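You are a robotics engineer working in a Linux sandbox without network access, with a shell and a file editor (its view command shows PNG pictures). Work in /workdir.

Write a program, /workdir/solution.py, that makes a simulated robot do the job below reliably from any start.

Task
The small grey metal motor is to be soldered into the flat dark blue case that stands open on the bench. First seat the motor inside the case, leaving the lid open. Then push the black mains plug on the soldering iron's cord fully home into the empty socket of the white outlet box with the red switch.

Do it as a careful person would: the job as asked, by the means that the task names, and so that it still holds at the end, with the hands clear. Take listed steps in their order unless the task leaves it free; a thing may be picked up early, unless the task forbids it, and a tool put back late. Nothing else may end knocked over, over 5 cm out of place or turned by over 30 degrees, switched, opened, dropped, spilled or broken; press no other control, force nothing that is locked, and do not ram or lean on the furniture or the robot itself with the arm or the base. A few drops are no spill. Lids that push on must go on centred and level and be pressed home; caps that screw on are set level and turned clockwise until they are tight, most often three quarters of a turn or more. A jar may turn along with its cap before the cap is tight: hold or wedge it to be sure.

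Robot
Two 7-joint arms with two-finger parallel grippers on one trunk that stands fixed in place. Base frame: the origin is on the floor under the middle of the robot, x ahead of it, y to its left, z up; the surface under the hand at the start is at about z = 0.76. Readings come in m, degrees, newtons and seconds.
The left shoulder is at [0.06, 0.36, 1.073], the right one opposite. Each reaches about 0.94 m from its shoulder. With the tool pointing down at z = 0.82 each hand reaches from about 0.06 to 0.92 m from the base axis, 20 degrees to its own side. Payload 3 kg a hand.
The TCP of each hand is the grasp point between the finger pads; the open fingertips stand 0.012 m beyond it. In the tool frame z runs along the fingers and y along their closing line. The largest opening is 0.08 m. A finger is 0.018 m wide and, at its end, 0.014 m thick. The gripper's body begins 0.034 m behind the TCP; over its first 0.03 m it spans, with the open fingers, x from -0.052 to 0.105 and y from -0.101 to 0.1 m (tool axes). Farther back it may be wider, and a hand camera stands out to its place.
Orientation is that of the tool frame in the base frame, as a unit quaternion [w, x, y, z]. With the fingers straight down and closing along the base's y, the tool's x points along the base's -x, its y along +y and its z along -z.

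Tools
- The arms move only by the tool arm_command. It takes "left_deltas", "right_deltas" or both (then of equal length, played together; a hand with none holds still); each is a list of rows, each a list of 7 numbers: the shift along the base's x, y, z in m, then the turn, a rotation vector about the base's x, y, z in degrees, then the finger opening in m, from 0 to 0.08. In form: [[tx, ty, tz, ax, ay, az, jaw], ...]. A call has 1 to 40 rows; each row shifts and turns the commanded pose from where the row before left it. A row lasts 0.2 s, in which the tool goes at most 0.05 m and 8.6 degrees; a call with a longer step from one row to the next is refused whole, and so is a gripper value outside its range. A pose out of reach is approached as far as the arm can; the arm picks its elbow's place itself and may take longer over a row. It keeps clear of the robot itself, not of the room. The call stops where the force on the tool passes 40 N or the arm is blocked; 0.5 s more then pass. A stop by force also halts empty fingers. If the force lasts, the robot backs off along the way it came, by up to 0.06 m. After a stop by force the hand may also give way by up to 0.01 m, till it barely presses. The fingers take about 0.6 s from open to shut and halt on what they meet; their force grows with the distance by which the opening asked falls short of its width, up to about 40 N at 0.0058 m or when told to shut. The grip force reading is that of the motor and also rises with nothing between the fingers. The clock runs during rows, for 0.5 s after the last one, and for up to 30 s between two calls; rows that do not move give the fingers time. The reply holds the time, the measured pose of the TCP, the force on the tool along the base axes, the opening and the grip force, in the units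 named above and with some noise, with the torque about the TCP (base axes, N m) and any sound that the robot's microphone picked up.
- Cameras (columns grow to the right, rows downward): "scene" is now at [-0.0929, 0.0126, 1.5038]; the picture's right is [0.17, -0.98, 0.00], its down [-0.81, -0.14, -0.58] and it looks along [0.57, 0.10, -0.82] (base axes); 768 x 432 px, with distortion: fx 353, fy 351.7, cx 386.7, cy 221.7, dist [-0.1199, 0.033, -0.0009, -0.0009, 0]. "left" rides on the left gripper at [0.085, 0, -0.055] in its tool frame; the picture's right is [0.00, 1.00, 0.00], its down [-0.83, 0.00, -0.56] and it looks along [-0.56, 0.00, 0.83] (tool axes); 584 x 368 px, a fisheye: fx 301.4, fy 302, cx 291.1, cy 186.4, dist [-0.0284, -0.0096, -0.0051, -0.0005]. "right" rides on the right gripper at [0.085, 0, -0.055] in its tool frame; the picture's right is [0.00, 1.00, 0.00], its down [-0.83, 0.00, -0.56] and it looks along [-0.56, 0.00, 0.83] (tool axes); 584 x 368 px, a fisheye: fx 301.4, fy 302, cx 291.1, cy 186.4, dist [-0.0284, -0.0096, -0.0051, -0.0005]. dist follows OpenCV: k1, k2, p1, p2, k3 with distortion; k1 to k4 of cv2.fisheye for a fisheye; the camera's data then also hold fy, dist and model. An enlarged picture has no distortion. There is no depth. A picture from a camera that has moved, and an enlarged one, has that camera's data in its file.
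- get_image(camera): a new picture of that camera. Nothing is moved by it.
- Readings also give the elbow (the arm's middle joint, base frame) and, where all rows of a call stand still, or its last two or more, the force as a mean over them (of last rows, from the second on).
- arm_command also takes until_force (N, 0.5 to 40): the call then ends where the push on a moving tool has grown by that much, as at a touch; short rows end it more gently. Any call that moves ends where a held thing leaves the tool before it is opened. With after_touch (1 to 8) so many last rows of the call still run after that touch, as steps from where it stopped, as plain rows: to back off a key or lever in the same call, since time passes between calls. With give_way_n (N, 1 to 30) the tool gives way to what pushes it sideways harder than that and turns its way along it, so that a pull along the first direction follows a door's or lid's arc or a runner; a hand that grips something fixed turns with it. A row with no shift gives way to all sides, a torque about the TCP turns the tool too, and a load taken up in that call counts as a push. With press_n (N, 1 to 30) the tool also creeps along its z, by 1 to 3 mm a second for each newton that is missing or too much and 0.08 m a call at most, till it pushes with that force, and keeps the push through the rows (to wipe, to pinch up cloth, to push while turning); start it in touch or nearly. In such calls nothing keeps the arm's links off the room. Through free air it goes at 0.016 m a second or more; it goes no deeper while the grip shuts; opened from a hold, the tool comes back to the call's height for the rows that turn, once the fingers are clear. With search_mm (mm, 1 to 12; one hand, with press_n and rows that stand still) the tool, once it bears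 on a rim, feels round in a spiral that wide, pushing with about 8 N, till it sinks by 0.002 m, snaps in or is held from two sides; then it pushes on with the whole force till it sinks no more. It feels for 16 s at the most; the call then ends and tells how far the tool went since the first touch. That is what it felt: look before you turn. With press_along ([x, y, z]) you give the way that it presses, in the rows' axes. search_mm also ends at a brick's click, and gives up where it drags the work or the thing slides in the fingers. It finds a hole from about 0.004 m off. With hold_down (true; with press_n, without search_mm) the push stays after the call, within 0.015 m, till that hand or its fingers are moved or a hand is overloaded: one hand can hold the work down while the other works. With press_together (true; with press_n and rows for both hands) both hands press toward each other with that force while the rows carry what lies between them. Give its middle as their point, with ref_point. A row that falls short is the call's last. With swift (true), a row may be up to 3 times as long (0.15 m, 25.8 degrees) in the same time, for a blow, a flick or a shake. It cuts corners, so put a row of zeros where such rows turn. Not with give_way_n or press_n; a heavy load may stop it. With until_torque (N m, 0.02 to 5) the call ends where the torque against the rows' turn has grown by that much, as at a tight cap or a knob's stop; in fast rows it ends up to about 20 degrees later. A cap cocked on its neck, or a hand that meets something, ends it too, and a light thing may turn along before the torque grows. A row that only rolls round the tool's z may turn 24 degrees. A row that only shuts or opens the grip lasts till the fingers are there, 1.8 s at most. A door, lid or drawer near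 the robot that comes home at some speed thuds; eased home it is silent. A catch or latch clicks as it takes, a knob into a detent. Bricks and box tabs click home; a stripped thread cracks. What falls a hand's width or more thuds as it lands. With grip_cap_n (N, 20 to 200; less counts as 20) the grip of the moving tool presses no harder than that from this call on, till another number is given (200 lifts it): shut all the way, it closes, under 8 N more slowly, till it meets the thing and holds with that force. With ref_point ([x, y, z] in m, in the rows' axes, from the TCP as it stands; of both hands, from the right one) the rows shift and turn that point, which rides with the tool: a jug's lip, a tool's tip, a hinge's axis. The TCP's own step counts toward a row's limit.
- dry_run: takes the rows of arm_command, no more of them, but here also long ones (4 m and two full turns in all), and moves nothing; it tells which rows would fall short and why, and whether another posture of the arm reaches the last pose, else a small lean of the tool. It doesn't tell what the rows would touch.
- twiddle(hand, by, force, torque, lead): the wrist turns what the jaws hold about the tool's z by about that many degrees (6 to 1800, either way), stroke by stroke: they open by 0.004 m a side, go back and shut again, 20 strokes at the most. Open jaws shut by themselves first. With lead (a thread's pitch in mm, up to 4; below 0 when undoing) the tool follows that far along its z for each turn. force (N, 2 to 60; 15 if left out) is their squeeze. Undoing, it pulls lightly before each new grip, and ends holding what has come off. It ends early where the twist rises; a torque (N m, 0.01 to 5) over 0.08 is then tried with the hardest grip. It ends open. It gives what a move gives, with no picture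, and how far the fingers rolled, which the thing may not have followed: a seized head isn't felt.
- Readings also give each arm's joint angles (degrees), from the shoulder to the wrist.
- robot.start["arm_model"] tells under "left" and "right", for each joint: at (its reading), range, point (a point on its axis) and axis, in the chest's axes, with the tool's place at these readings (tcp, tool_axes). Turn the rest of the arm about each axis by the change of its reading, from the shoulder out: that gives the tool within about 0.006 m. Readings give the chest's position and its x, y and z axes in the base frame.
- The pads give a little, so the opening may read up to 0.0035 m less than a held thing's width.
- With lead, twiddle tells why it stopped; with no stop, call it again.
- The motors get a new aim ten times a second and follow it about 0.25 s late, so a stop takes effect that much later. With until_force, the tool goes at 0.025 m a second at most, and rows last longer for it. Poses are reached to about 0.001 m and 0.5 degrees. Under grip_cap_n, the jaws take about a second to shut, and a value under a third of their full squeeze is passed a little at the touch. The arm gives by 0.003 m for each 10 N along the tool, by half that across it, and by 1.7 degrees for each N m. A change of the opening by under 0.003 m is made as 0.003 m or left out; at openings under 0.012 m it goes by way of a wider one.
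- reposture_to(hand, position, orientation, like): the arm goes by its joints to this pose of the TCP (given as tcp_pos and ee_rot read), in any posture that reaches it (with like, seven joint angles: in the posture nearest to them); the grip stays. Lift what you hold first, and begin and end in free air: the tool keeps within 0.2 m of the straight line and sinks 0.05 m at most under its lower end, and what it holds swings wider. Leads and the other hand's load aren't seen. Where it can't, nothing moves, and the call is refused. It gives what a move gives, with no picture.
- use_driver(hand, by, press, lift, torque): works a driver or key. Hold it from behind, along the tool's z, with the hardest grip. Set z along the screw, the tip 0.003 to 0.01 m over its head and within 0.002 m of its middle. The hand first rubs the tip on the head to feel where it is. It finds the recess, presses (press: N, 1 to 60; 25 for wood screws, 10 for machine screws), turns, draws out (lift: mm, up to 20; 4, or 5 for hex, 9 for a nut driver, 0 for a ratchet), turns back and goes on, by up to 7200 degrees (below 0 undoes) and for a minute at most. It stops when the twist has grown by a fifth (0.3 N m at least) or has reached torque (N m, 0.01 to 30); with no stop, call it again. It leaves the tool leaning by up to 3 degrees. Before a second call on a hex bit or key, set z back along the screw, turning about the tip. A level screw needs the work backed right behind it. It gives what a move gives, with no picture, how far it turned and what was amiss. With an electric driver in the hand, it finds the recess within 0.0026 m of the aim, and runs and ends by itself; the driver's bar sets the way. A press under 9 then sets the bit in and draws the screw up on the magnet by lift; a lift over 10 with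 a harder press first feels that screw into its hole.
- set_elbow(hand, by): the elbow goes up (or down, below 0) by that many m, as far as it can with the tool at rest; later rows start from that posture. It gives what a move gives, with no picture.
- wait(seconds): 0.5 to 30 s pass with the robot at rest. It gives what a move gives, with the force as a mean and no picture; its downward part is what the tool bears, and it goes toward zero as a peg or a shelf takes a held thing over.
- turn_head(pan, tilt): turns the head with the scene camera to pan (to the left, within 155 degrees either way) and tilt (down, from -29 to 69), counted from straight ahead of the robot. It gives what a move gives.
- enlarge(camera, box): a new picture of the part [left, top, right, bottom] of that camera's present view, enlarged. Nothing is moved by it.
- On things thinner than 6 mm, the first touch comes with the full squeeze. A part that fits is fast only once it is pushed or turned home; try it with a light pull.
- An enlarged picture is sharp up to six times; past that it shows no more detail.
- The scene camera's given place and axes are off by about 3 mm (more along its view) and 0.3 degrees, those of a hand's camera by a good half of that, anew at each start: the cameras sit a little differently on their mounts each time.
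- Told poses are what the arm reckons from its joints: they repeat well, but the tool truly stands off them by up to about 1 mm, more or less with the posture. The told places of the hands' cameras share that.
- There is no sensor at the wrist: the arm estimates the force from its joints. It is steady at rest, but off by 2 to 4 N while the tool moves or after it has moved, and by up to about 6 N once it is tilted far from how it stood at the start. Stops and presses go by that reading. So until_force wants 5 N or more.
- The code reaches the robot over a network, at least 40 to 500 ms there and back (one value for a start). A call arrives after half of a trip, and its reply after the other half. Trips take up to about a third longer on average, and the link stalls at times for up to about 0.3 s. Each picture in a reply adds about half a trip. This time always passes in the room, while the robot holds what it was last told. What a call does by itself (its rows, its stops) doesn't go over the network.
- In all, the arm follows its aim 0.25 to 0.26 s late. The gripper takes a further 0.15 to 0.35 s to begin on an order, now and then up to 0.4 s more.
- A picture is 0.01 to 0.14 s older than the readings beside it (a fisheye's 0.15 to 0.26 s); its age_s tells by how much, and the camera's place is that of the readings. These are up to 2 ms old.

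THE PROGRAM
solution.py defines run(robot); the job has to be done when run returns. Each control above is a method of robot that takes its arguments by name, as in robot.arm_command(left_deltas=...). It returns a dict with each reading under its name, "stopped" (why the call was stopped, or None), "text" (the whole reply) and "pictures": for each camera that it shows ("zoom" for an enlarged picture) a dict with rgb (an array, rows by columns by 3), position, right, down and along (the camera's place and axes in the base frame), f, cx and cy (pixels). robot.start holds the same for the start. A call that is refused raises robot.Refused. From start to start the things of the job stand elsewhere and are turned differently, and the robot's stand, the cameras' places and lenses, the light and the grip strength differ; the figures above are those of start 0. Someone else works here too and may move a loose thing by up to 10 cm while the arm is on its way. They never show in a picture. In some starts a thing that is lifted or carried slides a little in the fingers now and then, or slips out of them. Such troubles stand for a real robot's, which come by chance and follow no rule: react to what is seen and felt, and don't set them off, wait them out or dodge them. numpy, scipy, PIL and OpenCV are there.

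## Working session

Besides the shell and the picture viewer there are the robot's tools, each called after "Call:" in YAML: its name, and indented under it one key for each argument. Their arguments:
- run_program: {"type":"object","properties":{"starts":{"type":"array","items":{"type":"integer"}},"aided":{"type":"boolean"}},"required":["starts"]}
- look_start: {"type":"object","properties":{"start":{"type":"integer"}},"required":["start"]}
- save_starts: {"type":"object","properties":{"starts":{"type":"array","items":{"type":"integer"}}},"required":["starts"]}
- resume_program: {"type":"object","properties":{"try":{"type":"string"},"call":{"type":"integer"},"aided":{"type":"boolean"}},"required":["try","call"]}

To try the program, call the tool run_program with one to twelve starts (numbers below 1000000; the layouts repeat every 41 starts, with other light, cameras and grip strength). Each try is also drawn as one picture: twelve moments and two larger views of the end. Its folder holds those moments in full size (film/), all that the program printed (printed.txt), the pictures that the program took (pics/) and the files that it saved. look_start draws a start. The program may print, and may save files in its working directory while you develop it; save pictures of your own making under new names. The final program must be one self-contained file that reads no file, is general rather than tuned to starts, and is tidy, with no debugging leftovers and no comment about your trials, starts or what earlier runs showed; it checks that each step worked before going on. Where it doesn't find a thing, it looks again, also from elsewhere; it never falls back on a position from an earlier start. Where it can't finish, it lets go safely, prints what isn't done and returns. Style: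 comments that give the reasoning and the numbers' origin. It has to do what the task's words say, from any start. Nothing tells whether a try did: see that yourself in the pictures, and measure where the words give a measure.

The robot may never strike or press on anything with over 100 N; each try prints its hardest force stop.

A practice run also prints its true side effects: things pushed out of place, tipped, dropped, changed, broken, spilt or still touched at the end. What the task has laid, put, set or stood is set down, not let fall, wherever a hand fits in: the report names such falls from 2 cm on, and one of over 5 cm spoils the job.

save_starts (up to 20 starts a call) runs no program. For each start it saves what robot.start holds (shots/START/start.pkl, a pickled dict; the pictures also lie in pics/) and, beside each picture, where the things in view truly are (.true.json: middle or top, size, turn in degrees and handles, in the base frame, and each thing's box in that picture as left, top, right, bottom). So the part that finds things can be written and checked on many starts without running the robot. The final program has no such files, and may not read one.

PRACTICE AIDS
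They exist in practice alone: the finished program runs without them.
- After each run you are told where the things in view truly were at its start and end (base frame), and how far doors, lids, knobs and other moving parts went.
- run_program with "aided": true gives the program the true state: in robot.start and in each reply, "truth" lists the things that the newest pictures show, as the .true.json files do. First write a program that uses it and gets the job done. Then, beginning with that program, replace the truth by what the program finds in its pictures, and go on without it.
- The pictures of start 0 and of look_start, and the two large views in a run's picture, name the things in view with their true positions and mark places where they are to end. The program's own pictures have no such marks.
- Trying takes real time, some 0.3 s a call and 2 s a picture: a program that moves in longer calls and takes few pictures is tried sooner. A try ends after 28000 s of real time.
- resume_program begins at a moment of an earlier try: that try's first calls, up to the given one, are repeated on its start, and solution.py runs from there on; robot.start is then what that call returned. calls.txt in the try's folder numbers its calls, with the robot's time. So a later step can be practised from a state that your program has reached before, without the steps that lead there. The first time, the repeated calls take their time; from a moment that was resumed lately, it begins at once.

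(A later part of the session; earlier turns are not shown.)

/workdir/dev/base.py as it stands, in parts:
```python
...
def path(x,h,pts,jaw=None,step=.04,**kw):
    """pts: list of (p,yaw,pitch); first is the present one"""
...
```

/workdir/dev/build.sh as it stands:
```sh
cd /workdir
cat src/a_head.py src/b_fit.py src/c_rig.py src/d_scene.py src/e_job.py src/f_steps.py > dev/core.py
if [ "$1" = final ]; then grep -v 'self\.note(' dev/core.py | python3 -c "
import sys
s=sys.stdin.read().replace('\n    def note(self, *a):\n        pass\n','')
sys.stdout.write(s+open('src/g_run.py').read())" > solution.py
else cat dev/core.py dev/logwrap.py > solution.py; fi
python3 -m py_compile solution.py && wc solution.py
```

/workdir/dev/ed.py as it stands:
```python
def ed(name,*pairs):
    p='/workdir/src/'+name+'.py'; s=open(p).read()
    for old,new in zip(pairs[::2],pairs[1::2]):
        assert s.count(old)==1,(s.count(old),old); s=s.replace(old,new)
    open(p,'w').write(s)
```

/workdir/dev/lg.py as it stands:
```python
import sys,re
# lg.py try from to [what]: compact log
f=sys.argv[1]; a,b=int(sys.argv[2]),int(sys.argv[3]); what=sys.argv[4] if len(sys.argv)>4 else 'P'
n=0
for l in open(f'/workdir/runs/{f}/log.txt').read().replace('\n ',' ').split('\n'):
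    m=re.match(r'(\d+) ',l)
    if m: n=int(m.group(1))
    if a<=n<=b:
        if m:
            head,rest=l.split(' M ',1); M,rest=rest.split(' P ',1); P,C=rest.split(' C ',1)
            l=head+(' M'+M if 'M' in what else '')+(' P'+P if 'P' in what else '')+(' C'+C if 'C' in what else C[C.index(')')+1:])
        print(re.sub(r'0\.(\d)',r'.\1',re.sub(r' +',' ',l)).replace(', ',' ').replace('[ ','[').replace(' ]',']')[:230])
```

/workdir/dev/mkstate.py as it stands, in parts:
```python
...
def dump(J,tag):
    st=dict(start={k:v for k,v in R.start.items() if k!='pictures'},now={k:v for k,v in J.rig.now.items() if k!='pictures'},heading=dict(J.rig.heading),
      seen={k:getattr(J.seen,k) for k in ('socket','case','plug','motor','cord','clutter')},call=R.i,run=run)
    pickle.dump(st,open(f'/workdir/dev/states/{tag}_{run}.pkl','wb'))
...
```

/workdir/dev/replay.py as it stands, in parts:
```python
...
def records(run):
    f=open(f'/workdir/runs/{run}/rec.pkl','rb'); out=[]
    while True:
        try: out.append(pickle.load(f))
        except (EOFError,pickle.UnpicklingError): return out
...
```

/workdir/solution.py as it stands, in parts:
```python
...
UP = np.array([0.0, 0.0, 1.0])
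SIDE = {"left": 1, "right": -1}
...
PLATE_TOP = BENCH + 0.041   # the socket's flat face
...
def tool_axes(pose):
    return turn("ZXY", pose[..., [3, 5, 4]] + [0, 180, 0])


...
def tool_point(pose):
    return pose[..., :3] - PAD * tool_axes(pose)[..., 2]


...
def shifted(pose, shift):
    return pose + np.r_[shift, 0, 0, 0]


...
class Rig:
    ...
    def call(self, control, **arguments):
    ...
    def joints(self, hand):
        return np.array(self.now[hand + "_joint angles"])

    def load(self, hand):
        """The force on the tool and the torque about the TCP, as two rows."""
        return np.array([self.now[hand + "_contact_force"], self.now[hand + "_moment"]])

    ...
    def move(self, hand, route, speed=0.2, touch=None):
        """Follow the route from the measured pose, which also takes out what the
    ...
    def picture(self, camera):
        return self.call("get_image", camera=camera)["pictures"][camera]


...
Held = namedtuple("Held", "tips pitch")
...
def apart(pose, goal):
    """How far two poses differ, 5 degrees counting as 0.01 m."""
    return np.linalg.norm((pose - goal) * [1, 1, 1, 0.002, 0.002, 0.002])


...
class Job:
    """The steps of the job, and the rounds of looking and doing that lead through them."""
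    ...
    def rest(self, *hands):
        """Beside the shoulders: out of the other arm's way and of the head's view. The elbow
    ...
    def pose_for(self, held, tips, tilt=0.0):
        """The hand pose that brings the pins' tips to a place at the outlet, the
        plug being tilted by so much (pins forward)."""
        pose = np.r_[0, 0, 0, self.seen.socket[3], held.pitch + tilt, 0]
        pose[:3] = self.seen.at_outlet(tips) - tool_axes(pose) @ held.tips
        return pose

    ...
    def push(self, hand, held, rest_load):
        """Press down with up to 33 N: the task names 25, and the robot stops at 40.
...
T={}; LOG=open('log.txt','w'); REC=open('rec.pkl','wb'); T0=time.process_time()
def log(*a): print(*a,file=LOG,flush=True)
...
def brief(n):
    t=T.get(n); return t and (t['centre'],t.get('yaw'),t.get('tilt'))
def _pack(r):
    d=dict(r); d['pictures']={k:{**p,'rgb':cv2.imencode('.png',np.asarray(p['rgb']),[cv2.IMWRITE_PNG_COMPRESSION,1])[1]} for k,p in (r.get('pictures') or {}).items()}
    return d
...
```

```bash
cd /workdir && cat > dev/exp9.py <<'E'
def run(robot):
    pickle.dump(('start',{},_pack(robot.start)),REC)
    J=Job(robot); J.rest(*SIDE)
    P=[(29,-66,-59,145,-33,78,-68),(-72,-34,26,146,32,78,-127),(97,37,-146,145,37,82,-132),(-147,71,120,145,-37,82,-63),(37,-80,-61,144,-43,87,-58)]
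    for h in SIDE:
        pose=np.array([0.36, 0.56 * SIDE[h], 1.08, 115 * SIDE[h], -20, 0]); x,y,z,w=Rot.from_matrix(tool_axes(pose)).as_quat()
        for q in P:
            try: J.rig.call('reposture_to',hand=h,position=tool_point(pose).tolist(),orientation=[w,x,y,z],like=list(q))
            except Setback as e: print(str(e)[:200])
            a=J.rig.joints(h).round().astype(int); t=J.rig.now['clock']; J.rest(h)
            print(h,a,J.rig.joints(h).round().astype(int),round(J.rig.now['clock']-t,1),J.rig.now['stopped'],round(apart(J.rig.pose(h),pose),4))
E
bash dev/build.sh && cat dev/exp9.py >> solution.py
```

```text
  1973  12934 106758 solution.py
```

Call:
run_program:
  starts: [9]
  aided: true

```text
start 9: the program ran to its end; ended at 78 s after 24 calls; force stops 0; side effects: none; picture: runs/062_start9/film.png
truly, at the start (base frame, m): small motor middle [0.292, 0.055, 0.77], turned -71.0 degrees; flat bit case middle [0.71, 0.073, 0.768], turned 12.0 degrees; soldering iron plug middle [0.66, -0.068, 0.781], turned -89.0 degrees; socket middle [0.885, 0.04, 0.79], turned -90.0 degrees; blue bottle cap middle [0.75, -0.295, 0.871], turned -90.0 degrees; steel parts dish middle [0.67, -0.18, 0.77], turned -90.0 degrees; soldering iron cord middle [0.566, 0.253, 0.765]; alcohol bottle middle [0.75, -0.295, 0.818], turned -90.0 degrees; white solvent dish middle [0.59, -0.29, 0.777], turned -90.0 degrees; large screwdriver middle [0.71, 0.335, 0.771], turned -15.0 degrees; spliced stiff wire middle [0.772, -0.194, 0.763], turned -82.0 degrees; bit case lid middle [0.667, 0.063, 0.816], turned to 95.0 degrees (shut 0.0, open 95.0); nipper handle middle [0.715, 0.34, 0.778], turned to 29.8 degrees (shut 0.0, open 30.0); small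 screwdriver middle [0.733, 0.292, 0.767], turned -18.0 degrees; test lamp middle [0.84, -0.145, 0.784], turned -85.0 degrees; wire nippers middle [0.708, 0.387, 0.767], turned 5.0 degrees
truly, at the end (base frame, m): small motor middle [0.292, 0.055, 0.77], turned -71.0 degrees; flat bit case middle [0.71, 0.073, 0.768], turned 12.0 degrees; soldering iron plug middle [0.66, -0.068, 0.781], turned -89.0 degrees; socket middle [0.885, 0.04, 0.79], turned -90.0 degrees; iron temperature wheel middle [0.624, 0.596, 0.778], turned to 25.0 degrees (shut -125.0, open 125.0); soldering iron middle [0.684, 0.595, 0.772], turned 0.0 degrees; black meter lead middle [0.673, 0.531, 0.763]
truly, parts that move: bit case lid turns from 0 (shut) to 95 (open) degrees: 95 at the start, 95 to 95 on the way, 95 at the end; nipper handle turns from 0 (shut) to 30 (open) degrees: 29.8 at the start, 29.8 to 29.8 on the way, 29.8 at the end; tweezer leaf turns from 0 (shut) to 3 (open) degrees: 3.2 at the start, 3.2 to 3.2 on the way, 3.2 at the end; iron temperature wheel turns from -125 (shut) to 125 (open) degrees: 25 at the start, 25 to 25 on the way, 25 at the end
left [ 30 -67 -59 145 -34  79 -67] [  0 -40 -38 148  -4  68 -95] 1.6 None 0.0008
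left [ -74  -34   27  145   33   78 -128] [  0 -40 -38 148  -4  68 -94] 2.9 None 0.0005
left [  94   38 -144  145   39   83 -133] [  0 -40 -38 148  -4  68 -94] 4.3 None 0.0009
left [-146   73  120  144  -39   83  -62] [  0 -40 -38 147  -4  68 -94] 5.8 None 0.0009
left [ 38 -81 -61 144 -44  88 -57] [  0 -40 -39 148  -4  68 -94] 1.9 None 0.0004
right [ 30 -67 -59 145 -34  79 -67] [  0 -39 -38 147  -3  68 -95] 1.7 None 0.0006
right [ -74  -34   27  145   33   78 -128] [ -1 -40 -38 148  -3  68 -95] 2.9 None 0.0007
right [  94   39 -143  144   39   83 -133] [  0 -40 -39 147  -4  68 -94] 4.5 None 0.0009
right [-147   72  120  145  -38   82  -63] [ -1 -39 -38 147  -3  68 -95] 7.0 None 0.0008
right [ 38 -81 -61 144 -44  89 -57] [ -1 -39 -38 148  -3  68 -95] 1.9 None 0.0005
```

```bash
cd /workdir && cat > dev/exp10.py <<'E'
def run(robot):
    st=pickle.load(open('/workdir/shots/%d/start.pkl'%START,'rb'))
    robot.start['arm_model']=st['arm_model']
    J=Job(robot); J.rig.heading={'left':0,'right':-90}; hand='left'
    J.rig.aim={h:J.rig.pose(h) for h in SIDE}; J.rig.jaw[hand]=0.0
    p=J.rig.pose(hand); rest=J.rig.load(hand); log('rest',rest)
    held=Held(tool_axes(p).T@(np.array([0.885,0.04,PLATE_TOP+0.004])-p[:3]),p[4])
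    J.rig.move(hand,[shifted(p,UP*-0.014)],speed=0.01,touch=12)
    real=J.note
    def note(*a): J.rig.picture('right'); log('snapped',J.rig.snapped,brief('soldering iron plug')); real(*a)
    J.note=note
    J.push(hand,held,rest)
E
bash dev/build.sh && (echo "START=185"; cat dev/exp10.py) >> solution.py
```

```text
  1973  12934 106758 solution.py
```

Call:
save_starts:
  starts: [185]

```text
shots/185: start.pkl, pics/000_scene.true.json, pics/000_right.true.json, pics/000_left.true.json
```

Call:
resume_program:
  try: "060_start185"
  call: 143
  aided: true

```text
start 185: the program ran to its end; ended at 233 s after 27 calls; force stops 1, the hardest at 46 N; side effects: iron plug is still touched; picture: runs/064_start185/film.png
truly, at the start (base frame, m): small motor middle [0.697, 0.089, 0.771], turned 115.0 degrees; flat bit case middle [0.694, -0.017, 0.768], turned -146.0 degrees; soldering iron plug middle [0.654, 0.091, 0.781], turned -17.0 degrees; socket middle [0.885, 0.04, 0.79], turned -90.0 degrees; blue bottle cap middle [0.75, -0.295, 0.871], turned -90.0 degrees; steel parts dish middle [0.67, -0.18, 0.77], turned -90.0 degrees; white solvent dish middle [0.59, -0.29, 0.777], turned -90.0 degrees; soldering iron cord middle [0.595, 0.283, 0.764]; large screwdriver middle [0.71, 0.335, 0.771], turned -15.0 degrees; bit case lid middle [0.73, 0.008, 0.816], turned to 95.0 degrees (shut 0.0, open 95.0); alcohol bottle middle [0.75, -0.295, 0.818], turned -90.0 degrees; spliced stiff wire middle [0.772, -0.194, 0.763], turned -82.0 degrees; nipper handle middle [0.715, 0.34, 0.778], turned to 29.8 degrees (shut 0.0, open 30.0); wire nippers middle [0.708, 0.387, 0.767], turned 5.0 degrees; small screwdriver middle [0.733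, 0.292, 0.767], turned -18.0 degrees; test lamp middle [0.84, -0.145, 0.784], turned -85.0 degrees
truly, at the end (base frame, m): small motor middle [0.702, -0.018, 0.774], turned -56.0 degrees; flat bit case middle [0.694, -0.017, 0.768], turned -146.0 degrees; soldering iron plug middle [0.885, 0.04, 0.804], turned -90.0 degrees; socket middle [0.885, 0.04, 0.79], turned -90.0 degrees; bench outlet switch middle [0.886, -0.026, 0.796], turned to -12.0 degrees (shut -12.0, open 12.0); bit case lid middle [0.73, 0.008, 0.816], turned to 95.0 degrees (shut 0.0, open 95.0); test lamp middle [0.84, -0.145, 0.784], turned -85.0 degrees; rusty old soldering tip middle [0.936, 0.227, 0.767], turned -145.0 degrees; black bit tray middle [0.922, 0.237, 0.772], turned -93.0 degrees; salvage drawer middle [1.089, -0.208, 0.889], slid to 0.0 (shut 0.0, open 0.105); worn soldering tip middle [0.934, 0.236, 0.767], turned -143.0 degrees; blue bottle cap middle [0.75, -0.295, 0.871], turned -90.0 degrees; red shrink sleeve middle [1.072, -0.285, 0.881], turned 0.0 degrees; nine volt battery middle [1.073, -0.105, 0.886], turned 0.0 degrees; soldering iron stand middle [1.028, 0.203, 0.803], turned -82.0 degrees; cells drawer middle [1.089, -0.121, 0.889], slid to 0.0 (shut 0.0, open 0.105)
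truly, parts that move: bit case lid turns from 0 (shut) to 95 (open) degrees: 95 at the start, 95 to 95 on the way, 95 at the end; nipper handle turns from 0 (shut) to 30 (open) degrees: 29.8 at the start, 29.8 to 29.8 on the way, 29.8 at the end; tweezer leaf turns from 0 (shut) to 3 (open) degrees: 3.2 at the start, 3.2 to 3.2 on the way, 3.2 at the end; iron temperature wheel turns from -125 (shut) to 125 (open) degrees: 25 at the start, 25 to 25 on the way, 25 at the end; bench outlet switch turns from -12 (shut) to 12 (open) degrees: -12 at the start, -12 to -12 on the way, -12 at the end; stand solder reel turns from -720 (shut) to 720 (open) degrees: 0 at the start, 0 to 0 on the way, 0 at the end; salvage drawer slides from 0 (shut) to 105 (open) mm: 0 at the start, 0 to 0 on the way, 0 at the end; cells drawer slides from 0 (shut) to 105 (open) mm: 0 at the start, 0 to 0 on the way, 0 at the end
```

```bash
cd /workdir && cp dev/final_060.py solution.py; python3 dev/lg.py $(ls runs | grep start185 | tail -1) 0 100 x | cut -c1-170
```

```text
rest [[-.4 .4 -.6] [0. .02 -.03]]
1 209.1 l [.8866 .0395 .8278] [.3 32.6 0.] [-3.6 1.7 4.2] .034 95.0 
snapped False ([.885 .04 .817] -9.0 0) push [-3.2 1.3 4.8] [-.07 .02 .11]
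3 211.0 l [.8863 .0394 .8238] [.2 32.6 -.1] [-4.9 2.6 6.8] .034 95.0 
snapped False ([.885 .04 .813] -9.0 0) push [-4.5 2.2 7.4] [-.02 -.06 .09]
5 212.7 l [.886 .0398 .8214] [.2 33.2 -.5] [-2.9 2.7 9.1] .034 95.0 
snapped False ([.885 .04 .81] -9.0 1) push [-2.5 2.3 9.7] [.02 .14 -.02]
7 214.4 l [.886 .04 .8201] [.2 33.5 -.5] [-5.9 4. 15.3] .034 95.0 
snapped False ([.885 .04 .809] -9.0 1) push [-5.5 3.6 15.9] [.19 .14 -.02]
9 216.1 l [.886 .0401 .8189] [.2 33.6 -.6] [-4.5 2.5 2.1] .034 95.0 
snapped False ([.885 .04 .808] -9.0 1) push [-4.1 2.1 2.7] [.03 .1 -.09]
11 217.8 l [.886 .04 .815] [.2 33.6 -.6] [-4. 2.7 20.] .034 95.0 
snapped True ([.885 .04 .804] -9.0 1) push [-3.6 2.3 2.6] [.17 .28 .09]
13 219.6 l [.8862 .0398 .8148] [.2 33.4 -.3] [-2.3 2.2 22.6] .034 95.0 
snapped True ([.885 .04 .804] -9.0 0) push [-1.9 1.8 23.2] [.15 .27 .06]
15 221.6 l [.8863 .0397 .8147] [-0. 33.4 -.1] [-9.5 3.9 3.6] .034 95.0 stopped in row 3 (left hand): the force 
!! 15 arm_command ['stops so far: 1 the hardest at 46 N' 'stopped in row 3 (left hand): the force on the tool passed its limit at 46 N (the readings are from after the st
snapped True ([.885 .04 .804] -9.0 0) push [-9.1 3.5 4.2] [-.25 -.14 -.02]
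17 223.3 l [.8862 .0397 .8147] [-0. 33.8 -.1] [-4. 1.8 9.3] .034 95.0 
snapped True ([.885 .04 .804] -9.0 0) push [-3.6 1.4 9.9] [.34 .38 .23]
19 225.0 l [.8863 .0397 .8147] [.1 33.8 -.1] [-7. 2. 14.7] .034 95.0 
snapped True ([.885 .04 .804] -9.0 0) push [-6.6 1.6 15.3] [.31 -.2 .42]
21 226.8 l [.8865 .0397 .8146] [-0. 34.6 -.1] [-1.8 2.5 2.2] .034 95.0 
snapped True ([.885 .04 .804] -9.0 0) push [-1.4 2.1 2.8] [-.15 -.45 .34]
23 228.5 l [.8866 .0397 .8146] [-0. 35.4 -.1] [-4.5 4.3 26.3] .034 95.0 
snapped True ([.885 .04 .804] -9.0 0) push [-4.1 3.9 26.9] [.29 .31 .07]
25 23.0 l [.8869 .0398 .8144] [-0. 35.6 -.1] [-1.7 7.3 27.] .034 95.0 
snapped True ([.885 .04 .804] -9.0 0) push [-1.3 6.9 27.6] [-.51 -.44 .01]
27 232.7 l [.887 .0398 .8143] [-0. 35.4 -.1] [-3.8 4. 2.2] .034 95.0 
```

```bash
cd /workdir && python3 - <<'E'
import sys; sys.path.insert(0,'/workdir/dev')
from ed import ed
ed('f_steps','''            step = np.clip((33 - force[2]) / 3500, 0.0015, 0.005)
''','''            # Once it has snapped in it gives no more, and a long step would make the force leap.
            step = 0.0015 if rig.snapped else np.clip((33 - force[2]) / 3500, 0.0015, 0.005)
''')
E
bash dev/build.sh && (echo "START=185"; cat dev/exp10.py) >> solution.py
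```

```text
  1974  12957 106883 solution.py
```

Call:
resume_program:
  try: "060_start185"
  call: 143
  aided: true

```text
start 185: the program ran to its end; ended at 250 s after 52 calls; force stops 2, the hardest at 51 N; side effects: iron plug is still touched; picture: runs/065_start185/film.png
truly, at the start (base frame, m): small motor middle [0.697, 0.089, 0.771], turned 115.0 degrees; flat bit case middle [0.694, -0.017, 0.768], turned -146.0 degrees; soldering iron plug middle [0.654, 0.091, 0.781], turned -17.0 degrees; socket middle [0.885, 0.04, 0.79], turned -90.0 degrees; blue bottle cap middle [0.75, -0.295, 0.871], turned -90.0 degrees; steel parts dish middle [0.67, -0.18, 0.77], turned -90.0 degrees; white solvent dish middle [0.59, -0.29, 0.777], turned -90.0 degrees; soldering iron cord middle [0.595, 0.283, 0.764]; large screwdriver middle [0.71, 0.335, 0.771], turned -15.0 degrees; bit case lid middle [0.73, 0.008, 0.816], turned to 95.0 degrees (shut 0.0, open 95.0); alcohol bottle middle [0.75, -0.295, 0.818], turned -90.0 degrees; spliced stiff wire middle [0.772, -0.194, 0.763], turned -82.0 degrees; nipper handle middle [0.715, 0.34, 0.778], turned to 29.8 degrees (shut 0.0, open 30.0); wire nippers middle [0.708, 0.387, 0.767], turned 5.0 degrees; small screwdriver middle [0.733, 0.292, 0.767], turned -18.0 degrees; test lamp middle [0.84, -0.145, 0.784], turned -85.0 degrees
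truly, at the end (base frame, m): small motor middle [0.702, -0.018, 0.774], turned -56.0 degrees; flat bit case middle [0.694, -0.017, 0.768], turned -146.0 degrees; soldering iron plug middle [0.885, 0.04, 0.804], turned -90.0 degrees; socket middle [0.885, 0.04, 0.79], turned -90.0 degrees; bench outlet switch middle [0.886, -0.026, 0.796], turned to -12.0 degrees (shut -12.0, open 12.0); bit case lid middle [0.73, 0.008, 0.816], turned to 95.0 degrees (shut 0.0, open 95.0); test lamp middle [0.84, -0.145, 0.784], turned -85.0 degrees; rusty old soldering tip middle [0.936, 0.227, 0.767], turned -145.0 degrees; black bit tray middle [0.922, 0.237, 0.772], turned -93.0 degrees; salvage drawer middle [1.089, -0.208, 0.889], slid to 0.0 (shut 0.0, open 0.105); worn soldering tip middle [0.934, 0.236, 0.767], turned -143.0 degrees; worn soldering tip middle [0.904, 0.242, 0.767], turned -113.0 degrees; blue bottle cap middle [0.75, -0.295, 0.871], turned -90.0 degrees; red shrink sleeve middle [1.072, -0.285, 0.881], turned 0.0 degrees; nine volt battery middle [1.073, -0.105, 0.886], turned 0.0 degrees; soldering iron stand middle [1.028, 0.203, 0.803], turned -82.0 degrees
truly, parts that move: bit case lid turns from 0 (shut) to 95 (open) degrees: 95 at the start, 95 to 95 on the way, 95 at the end; nipper handle turns from 0 (shut) to 30 (open) degrees: 29.8 at the start, 29.8 to 29.8 on the way, 29.8 at the end; bench outlet switch turns from -12 (shut) to 12 (open) degrees: -12 at the start, -12 to -12 on the way, -12 at the end; salvage drawer slides from 0 (shut) to 105 (open) mm: 0 at the start, 0 to 0 on the way, 0 at the end; cells drawer slides from 0 (shut) to 105 (open) mm: 0 at the start, 0 to 0 on the way, 0 at the end
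```

```bash
cd /workdir && cp dev/final_060.py solution.py; grep -E "push|!!" runs/$(ls runs | grep start185 | tail -1)/log.txt | cut -c1-100
```

```text
   push [-3.1  1.3  4.8] [-0.06  0.01  0.12]
   push [-4.5  2.2  7.4] [-0.02 -0.06  0.09]
   push [-2.6  2.6  9.8] [ 0.04  0.15 -0.02]
   push [-5.5  3.6 15.9] [ 0.19  0.14 -0.02]
   push [-4.1  2.1 20.7] [ 0.03  0.1  -0.09]
   push [-3.5  2.  20.5] [0.17 0.28 0.1 ]
   push [ 0.4  0.8 20.3] [0.08 0.2  0.04]
   push [ 1.4  0.6 20.4] [-0.02 -0.03  0.16]
   push [-1.8  0.6 23.6] [0.53 0.4  0.2 ]
!! 19 arm_command ['stops so far: 1, the hardest at 50 N', 'stopped in row 3 (left hand): the force 
   push [-0.3 -0.3  2.8] [0.01 0.1  0.24]
   push [-16.1   6.2   8.6] [ 0.06 -0.07  0.08]
   push [-4.1  1.3  7.7] [0.15 0.25 0.22]
   push [-5.6  2.1 10.5] [0.17 0.28 0.22]
   push [-1.6  1.3 10.7] [0.13 0.17 0.21]
   push [-5.3  2.9 13.7] [0.09 0.22 0.21]
   push [-14.2   8.8  18.3] [0.32 0.63 0.19]
   push [-1.8 -1.1 15.4] [0.13 0.   0.18]
   push [-14.9   7.2  21.8] [0.23 0.36 0.15]
   push [-7.9  4.1 21.8] [0.29 0.32 0.09]
   push [-12.1   5.6  22.2] [-0.33 -0.34 -0.34]
   push [ 5.8 -1.8 23.4] [0.36 0.47 0.  ]
   push [ 1.   0.2 21.8] [-0.35 -0.41 -0.13]
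   push [ 6.6 -2.1 24.7] [ 0.11  0.48 -0.04]
!! 47 arm_command ['stops so far: 2, the hardest at 51 N', 'stopped in row 4 (left hand): the force 
   push [-9.2  3.5  5.4] [-0.18  0.07 -0.03]
   push [-1.5  0.8  5.6] [0.   0.23 0.06]
```

```bash
cd /workdir && python3 - <<'E'
import sys,glob,os; sys.path.insert(0,'/workdir/dev')
from replay import *
for f in sorted(glob.glob('runs/0[456]*/rec.pkl')):
    run=f.split('/')[1]; R=records(run)
    idx=[i for i,(c,k,r) in enumerate(R) if isinstance(r,dict) and 'snap' in r.get('text','')]
    for i in idx[:1]:
        h='left' if 'left_deltas' in R[i][1] else 'right'
        seq=[(j,r) for j,(c,k,r) in enumerate(R) if c=='arm_command' and i-2<=j<=i+12 and r[h+'_finger_gap']<0.036]
        z0=R[i][2][h+'_tcp_pos'][2]
        print(run,' '.join(f"{'*' if j==i else ''}{(r[h+'_tcp_pos'][2]-z0)*1e3:.1f}/{r[h+'_contact_force'][2]:.0f}" for j,r in seq))
print([l for l in R[i][2]['text'].split('\n') if 'snap' in l])
E
grep -ho "pushed 0\.8[0-9]* [A-Za-z]*" runs/*/printed.txt | sort | uniq -c
```

```text
040_start239 5.8/19 5.0/23 *0.0/20 0.0/3
041_start157 5.1/17 4.0/20 *0.0/22 -0.1/8
046_start280 3.9/25 3.7/27 *0.0/21 -0.2/6
061_start132 4.8/15 3.9/21 *0.0/19 -0.8/20 -0.9/27 -1.0/7
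061_start185 5.0/18 4.1/21 *0.0/19 -0.1/26 -0.1/8
064_start185 3.9/20 *0.0/20 -0.2/23 -0.3/4 -0.3/9 -0.3/15 -0.4/20 -0.4/26
065_start185 3.9/20 *0.0/20 -0.1/20 -0.3/20 -0.3/23 -0.3/2 -0.1/8 -0.2/7
['heard: snap']
     88 pushed 0.804 True
      2 pushed 0.805 True
      5 pushed 0.807 False
     10 pushed 0.808 False
      1 pushed 0.822 False
```

```bash
cd /workdir && python3 - <<'E'
import sys; sys.path.insert(0,'/workdir/dev')
from ed import ed
ed('f_steps','''            # Once it has snapped in it gives no more, and a long step would make the force leap.
            step = 0.0015 if rig.snapped else np.clip((33 - force[2]) / 3500, 0.0015, 0.005)
''','''            step = np.clip((33 - force[2]) / 3500, 0.0015, 0.005)
''','''        rocking = [-1.0, -1.0, 2.0, 1.5, -1.5]
        for _ in range(25):
            pose, (force, torque) = rig.pose(hand), rig.load(hand) - rest_load
''','''        rocking, pose = [-1.0, -1.0, 2.0, 1.5, -1.5], self.pose_for(held, (0, 0, 0))
        for _ in range(25):
            before, pose, (force, torque) = pose, rig.pose(hand), rig.load(hand) - rest_load
''','''            if not rocking or (rig.snapped and force[2] > 27):      # it snaps up to 1 mm short of home
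''','''            # It may snap 1 mm short of home, so the push goes on while it still sinks.
            if not rocking or (rig.snapped and before[2] - pose[2] < 0.0003):
''')
E
bash dev/build.sh final && awk 'length>120{print FILENAME": "FNR": "length}' solution.py; cp solution.py dev/final_066.py; grep -n -A26 "def push" solution.py
```

```text
  1890  12586 101713 solution.py
1653:    def push(self, hand, held, rest_load):
1654-        """Press down with up to 33 N: the task names 25, and the robot stops at 40.
1655-        The stretched arm gives about 1 mm a newton downward but is over ten
1656-        times stiffer along its length; pressing swings it outward and pitches
1657-        the hand, which would wedge the pins. So the hand turns with whatever
1658-        twists the pins, and at the full force it also rocks a little."""
1659-        rig = self.rig
1660-        outward = unit((rig.pose(hand)[:3] - rig.models[hand].points[1]) * [1, 1, 0])
1661-        rocking, pose = [-1.0, -1.0, 2.0, 1.5, -1.5], self.pose_for(held, (0, 0, 0))
1662-        for _ in range(25):
1663-            before, pose, (force, torque) = pose, rig.pose(hand), rig.load(hand) - rest_load
1664-            # It may snap 1 mm short of home, so the push goes on while it still sinks.
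1665-            if not rocking or (rig.snapped and before[2] - pose[2] < 0.0003):
1666-                break
1667-            pins = pose[:3] + tool_axes(pose) @ held.tips + UP * PIN_LENGTH / 2
1668-            spin = np.clip(1.7 * (torque - np.cross(pins - tool_point(pose), force)), -1, 1) * [0.5, 1, 0]
1669-            step = np.clip((33 - force[2]) / 3500, 0.0015, 0.005)
1670-            if force[2] > 31:
1671-                spin[1], step = -rocking.pop(0), 0.0
1672-            shift = np.cross(np.radians(spin), pose[:3] - pins) - UP * step
1673-            shift += outward * (np.clip(force @ outward, -15, 15) / 25000 - 0.1 * step)
1674-            rig.nudge(hand, np.r_[shift, 0, -spin[1], spin[0]])
1675-        rig.unload(hand)
1676-
1677-    def press_home(self, hand, held, rest_load):
1678-        """Push until the plug snaps in. One that jams is let go of: it then
1679-        stands up in the holes by itself, and is taken anew."""
```

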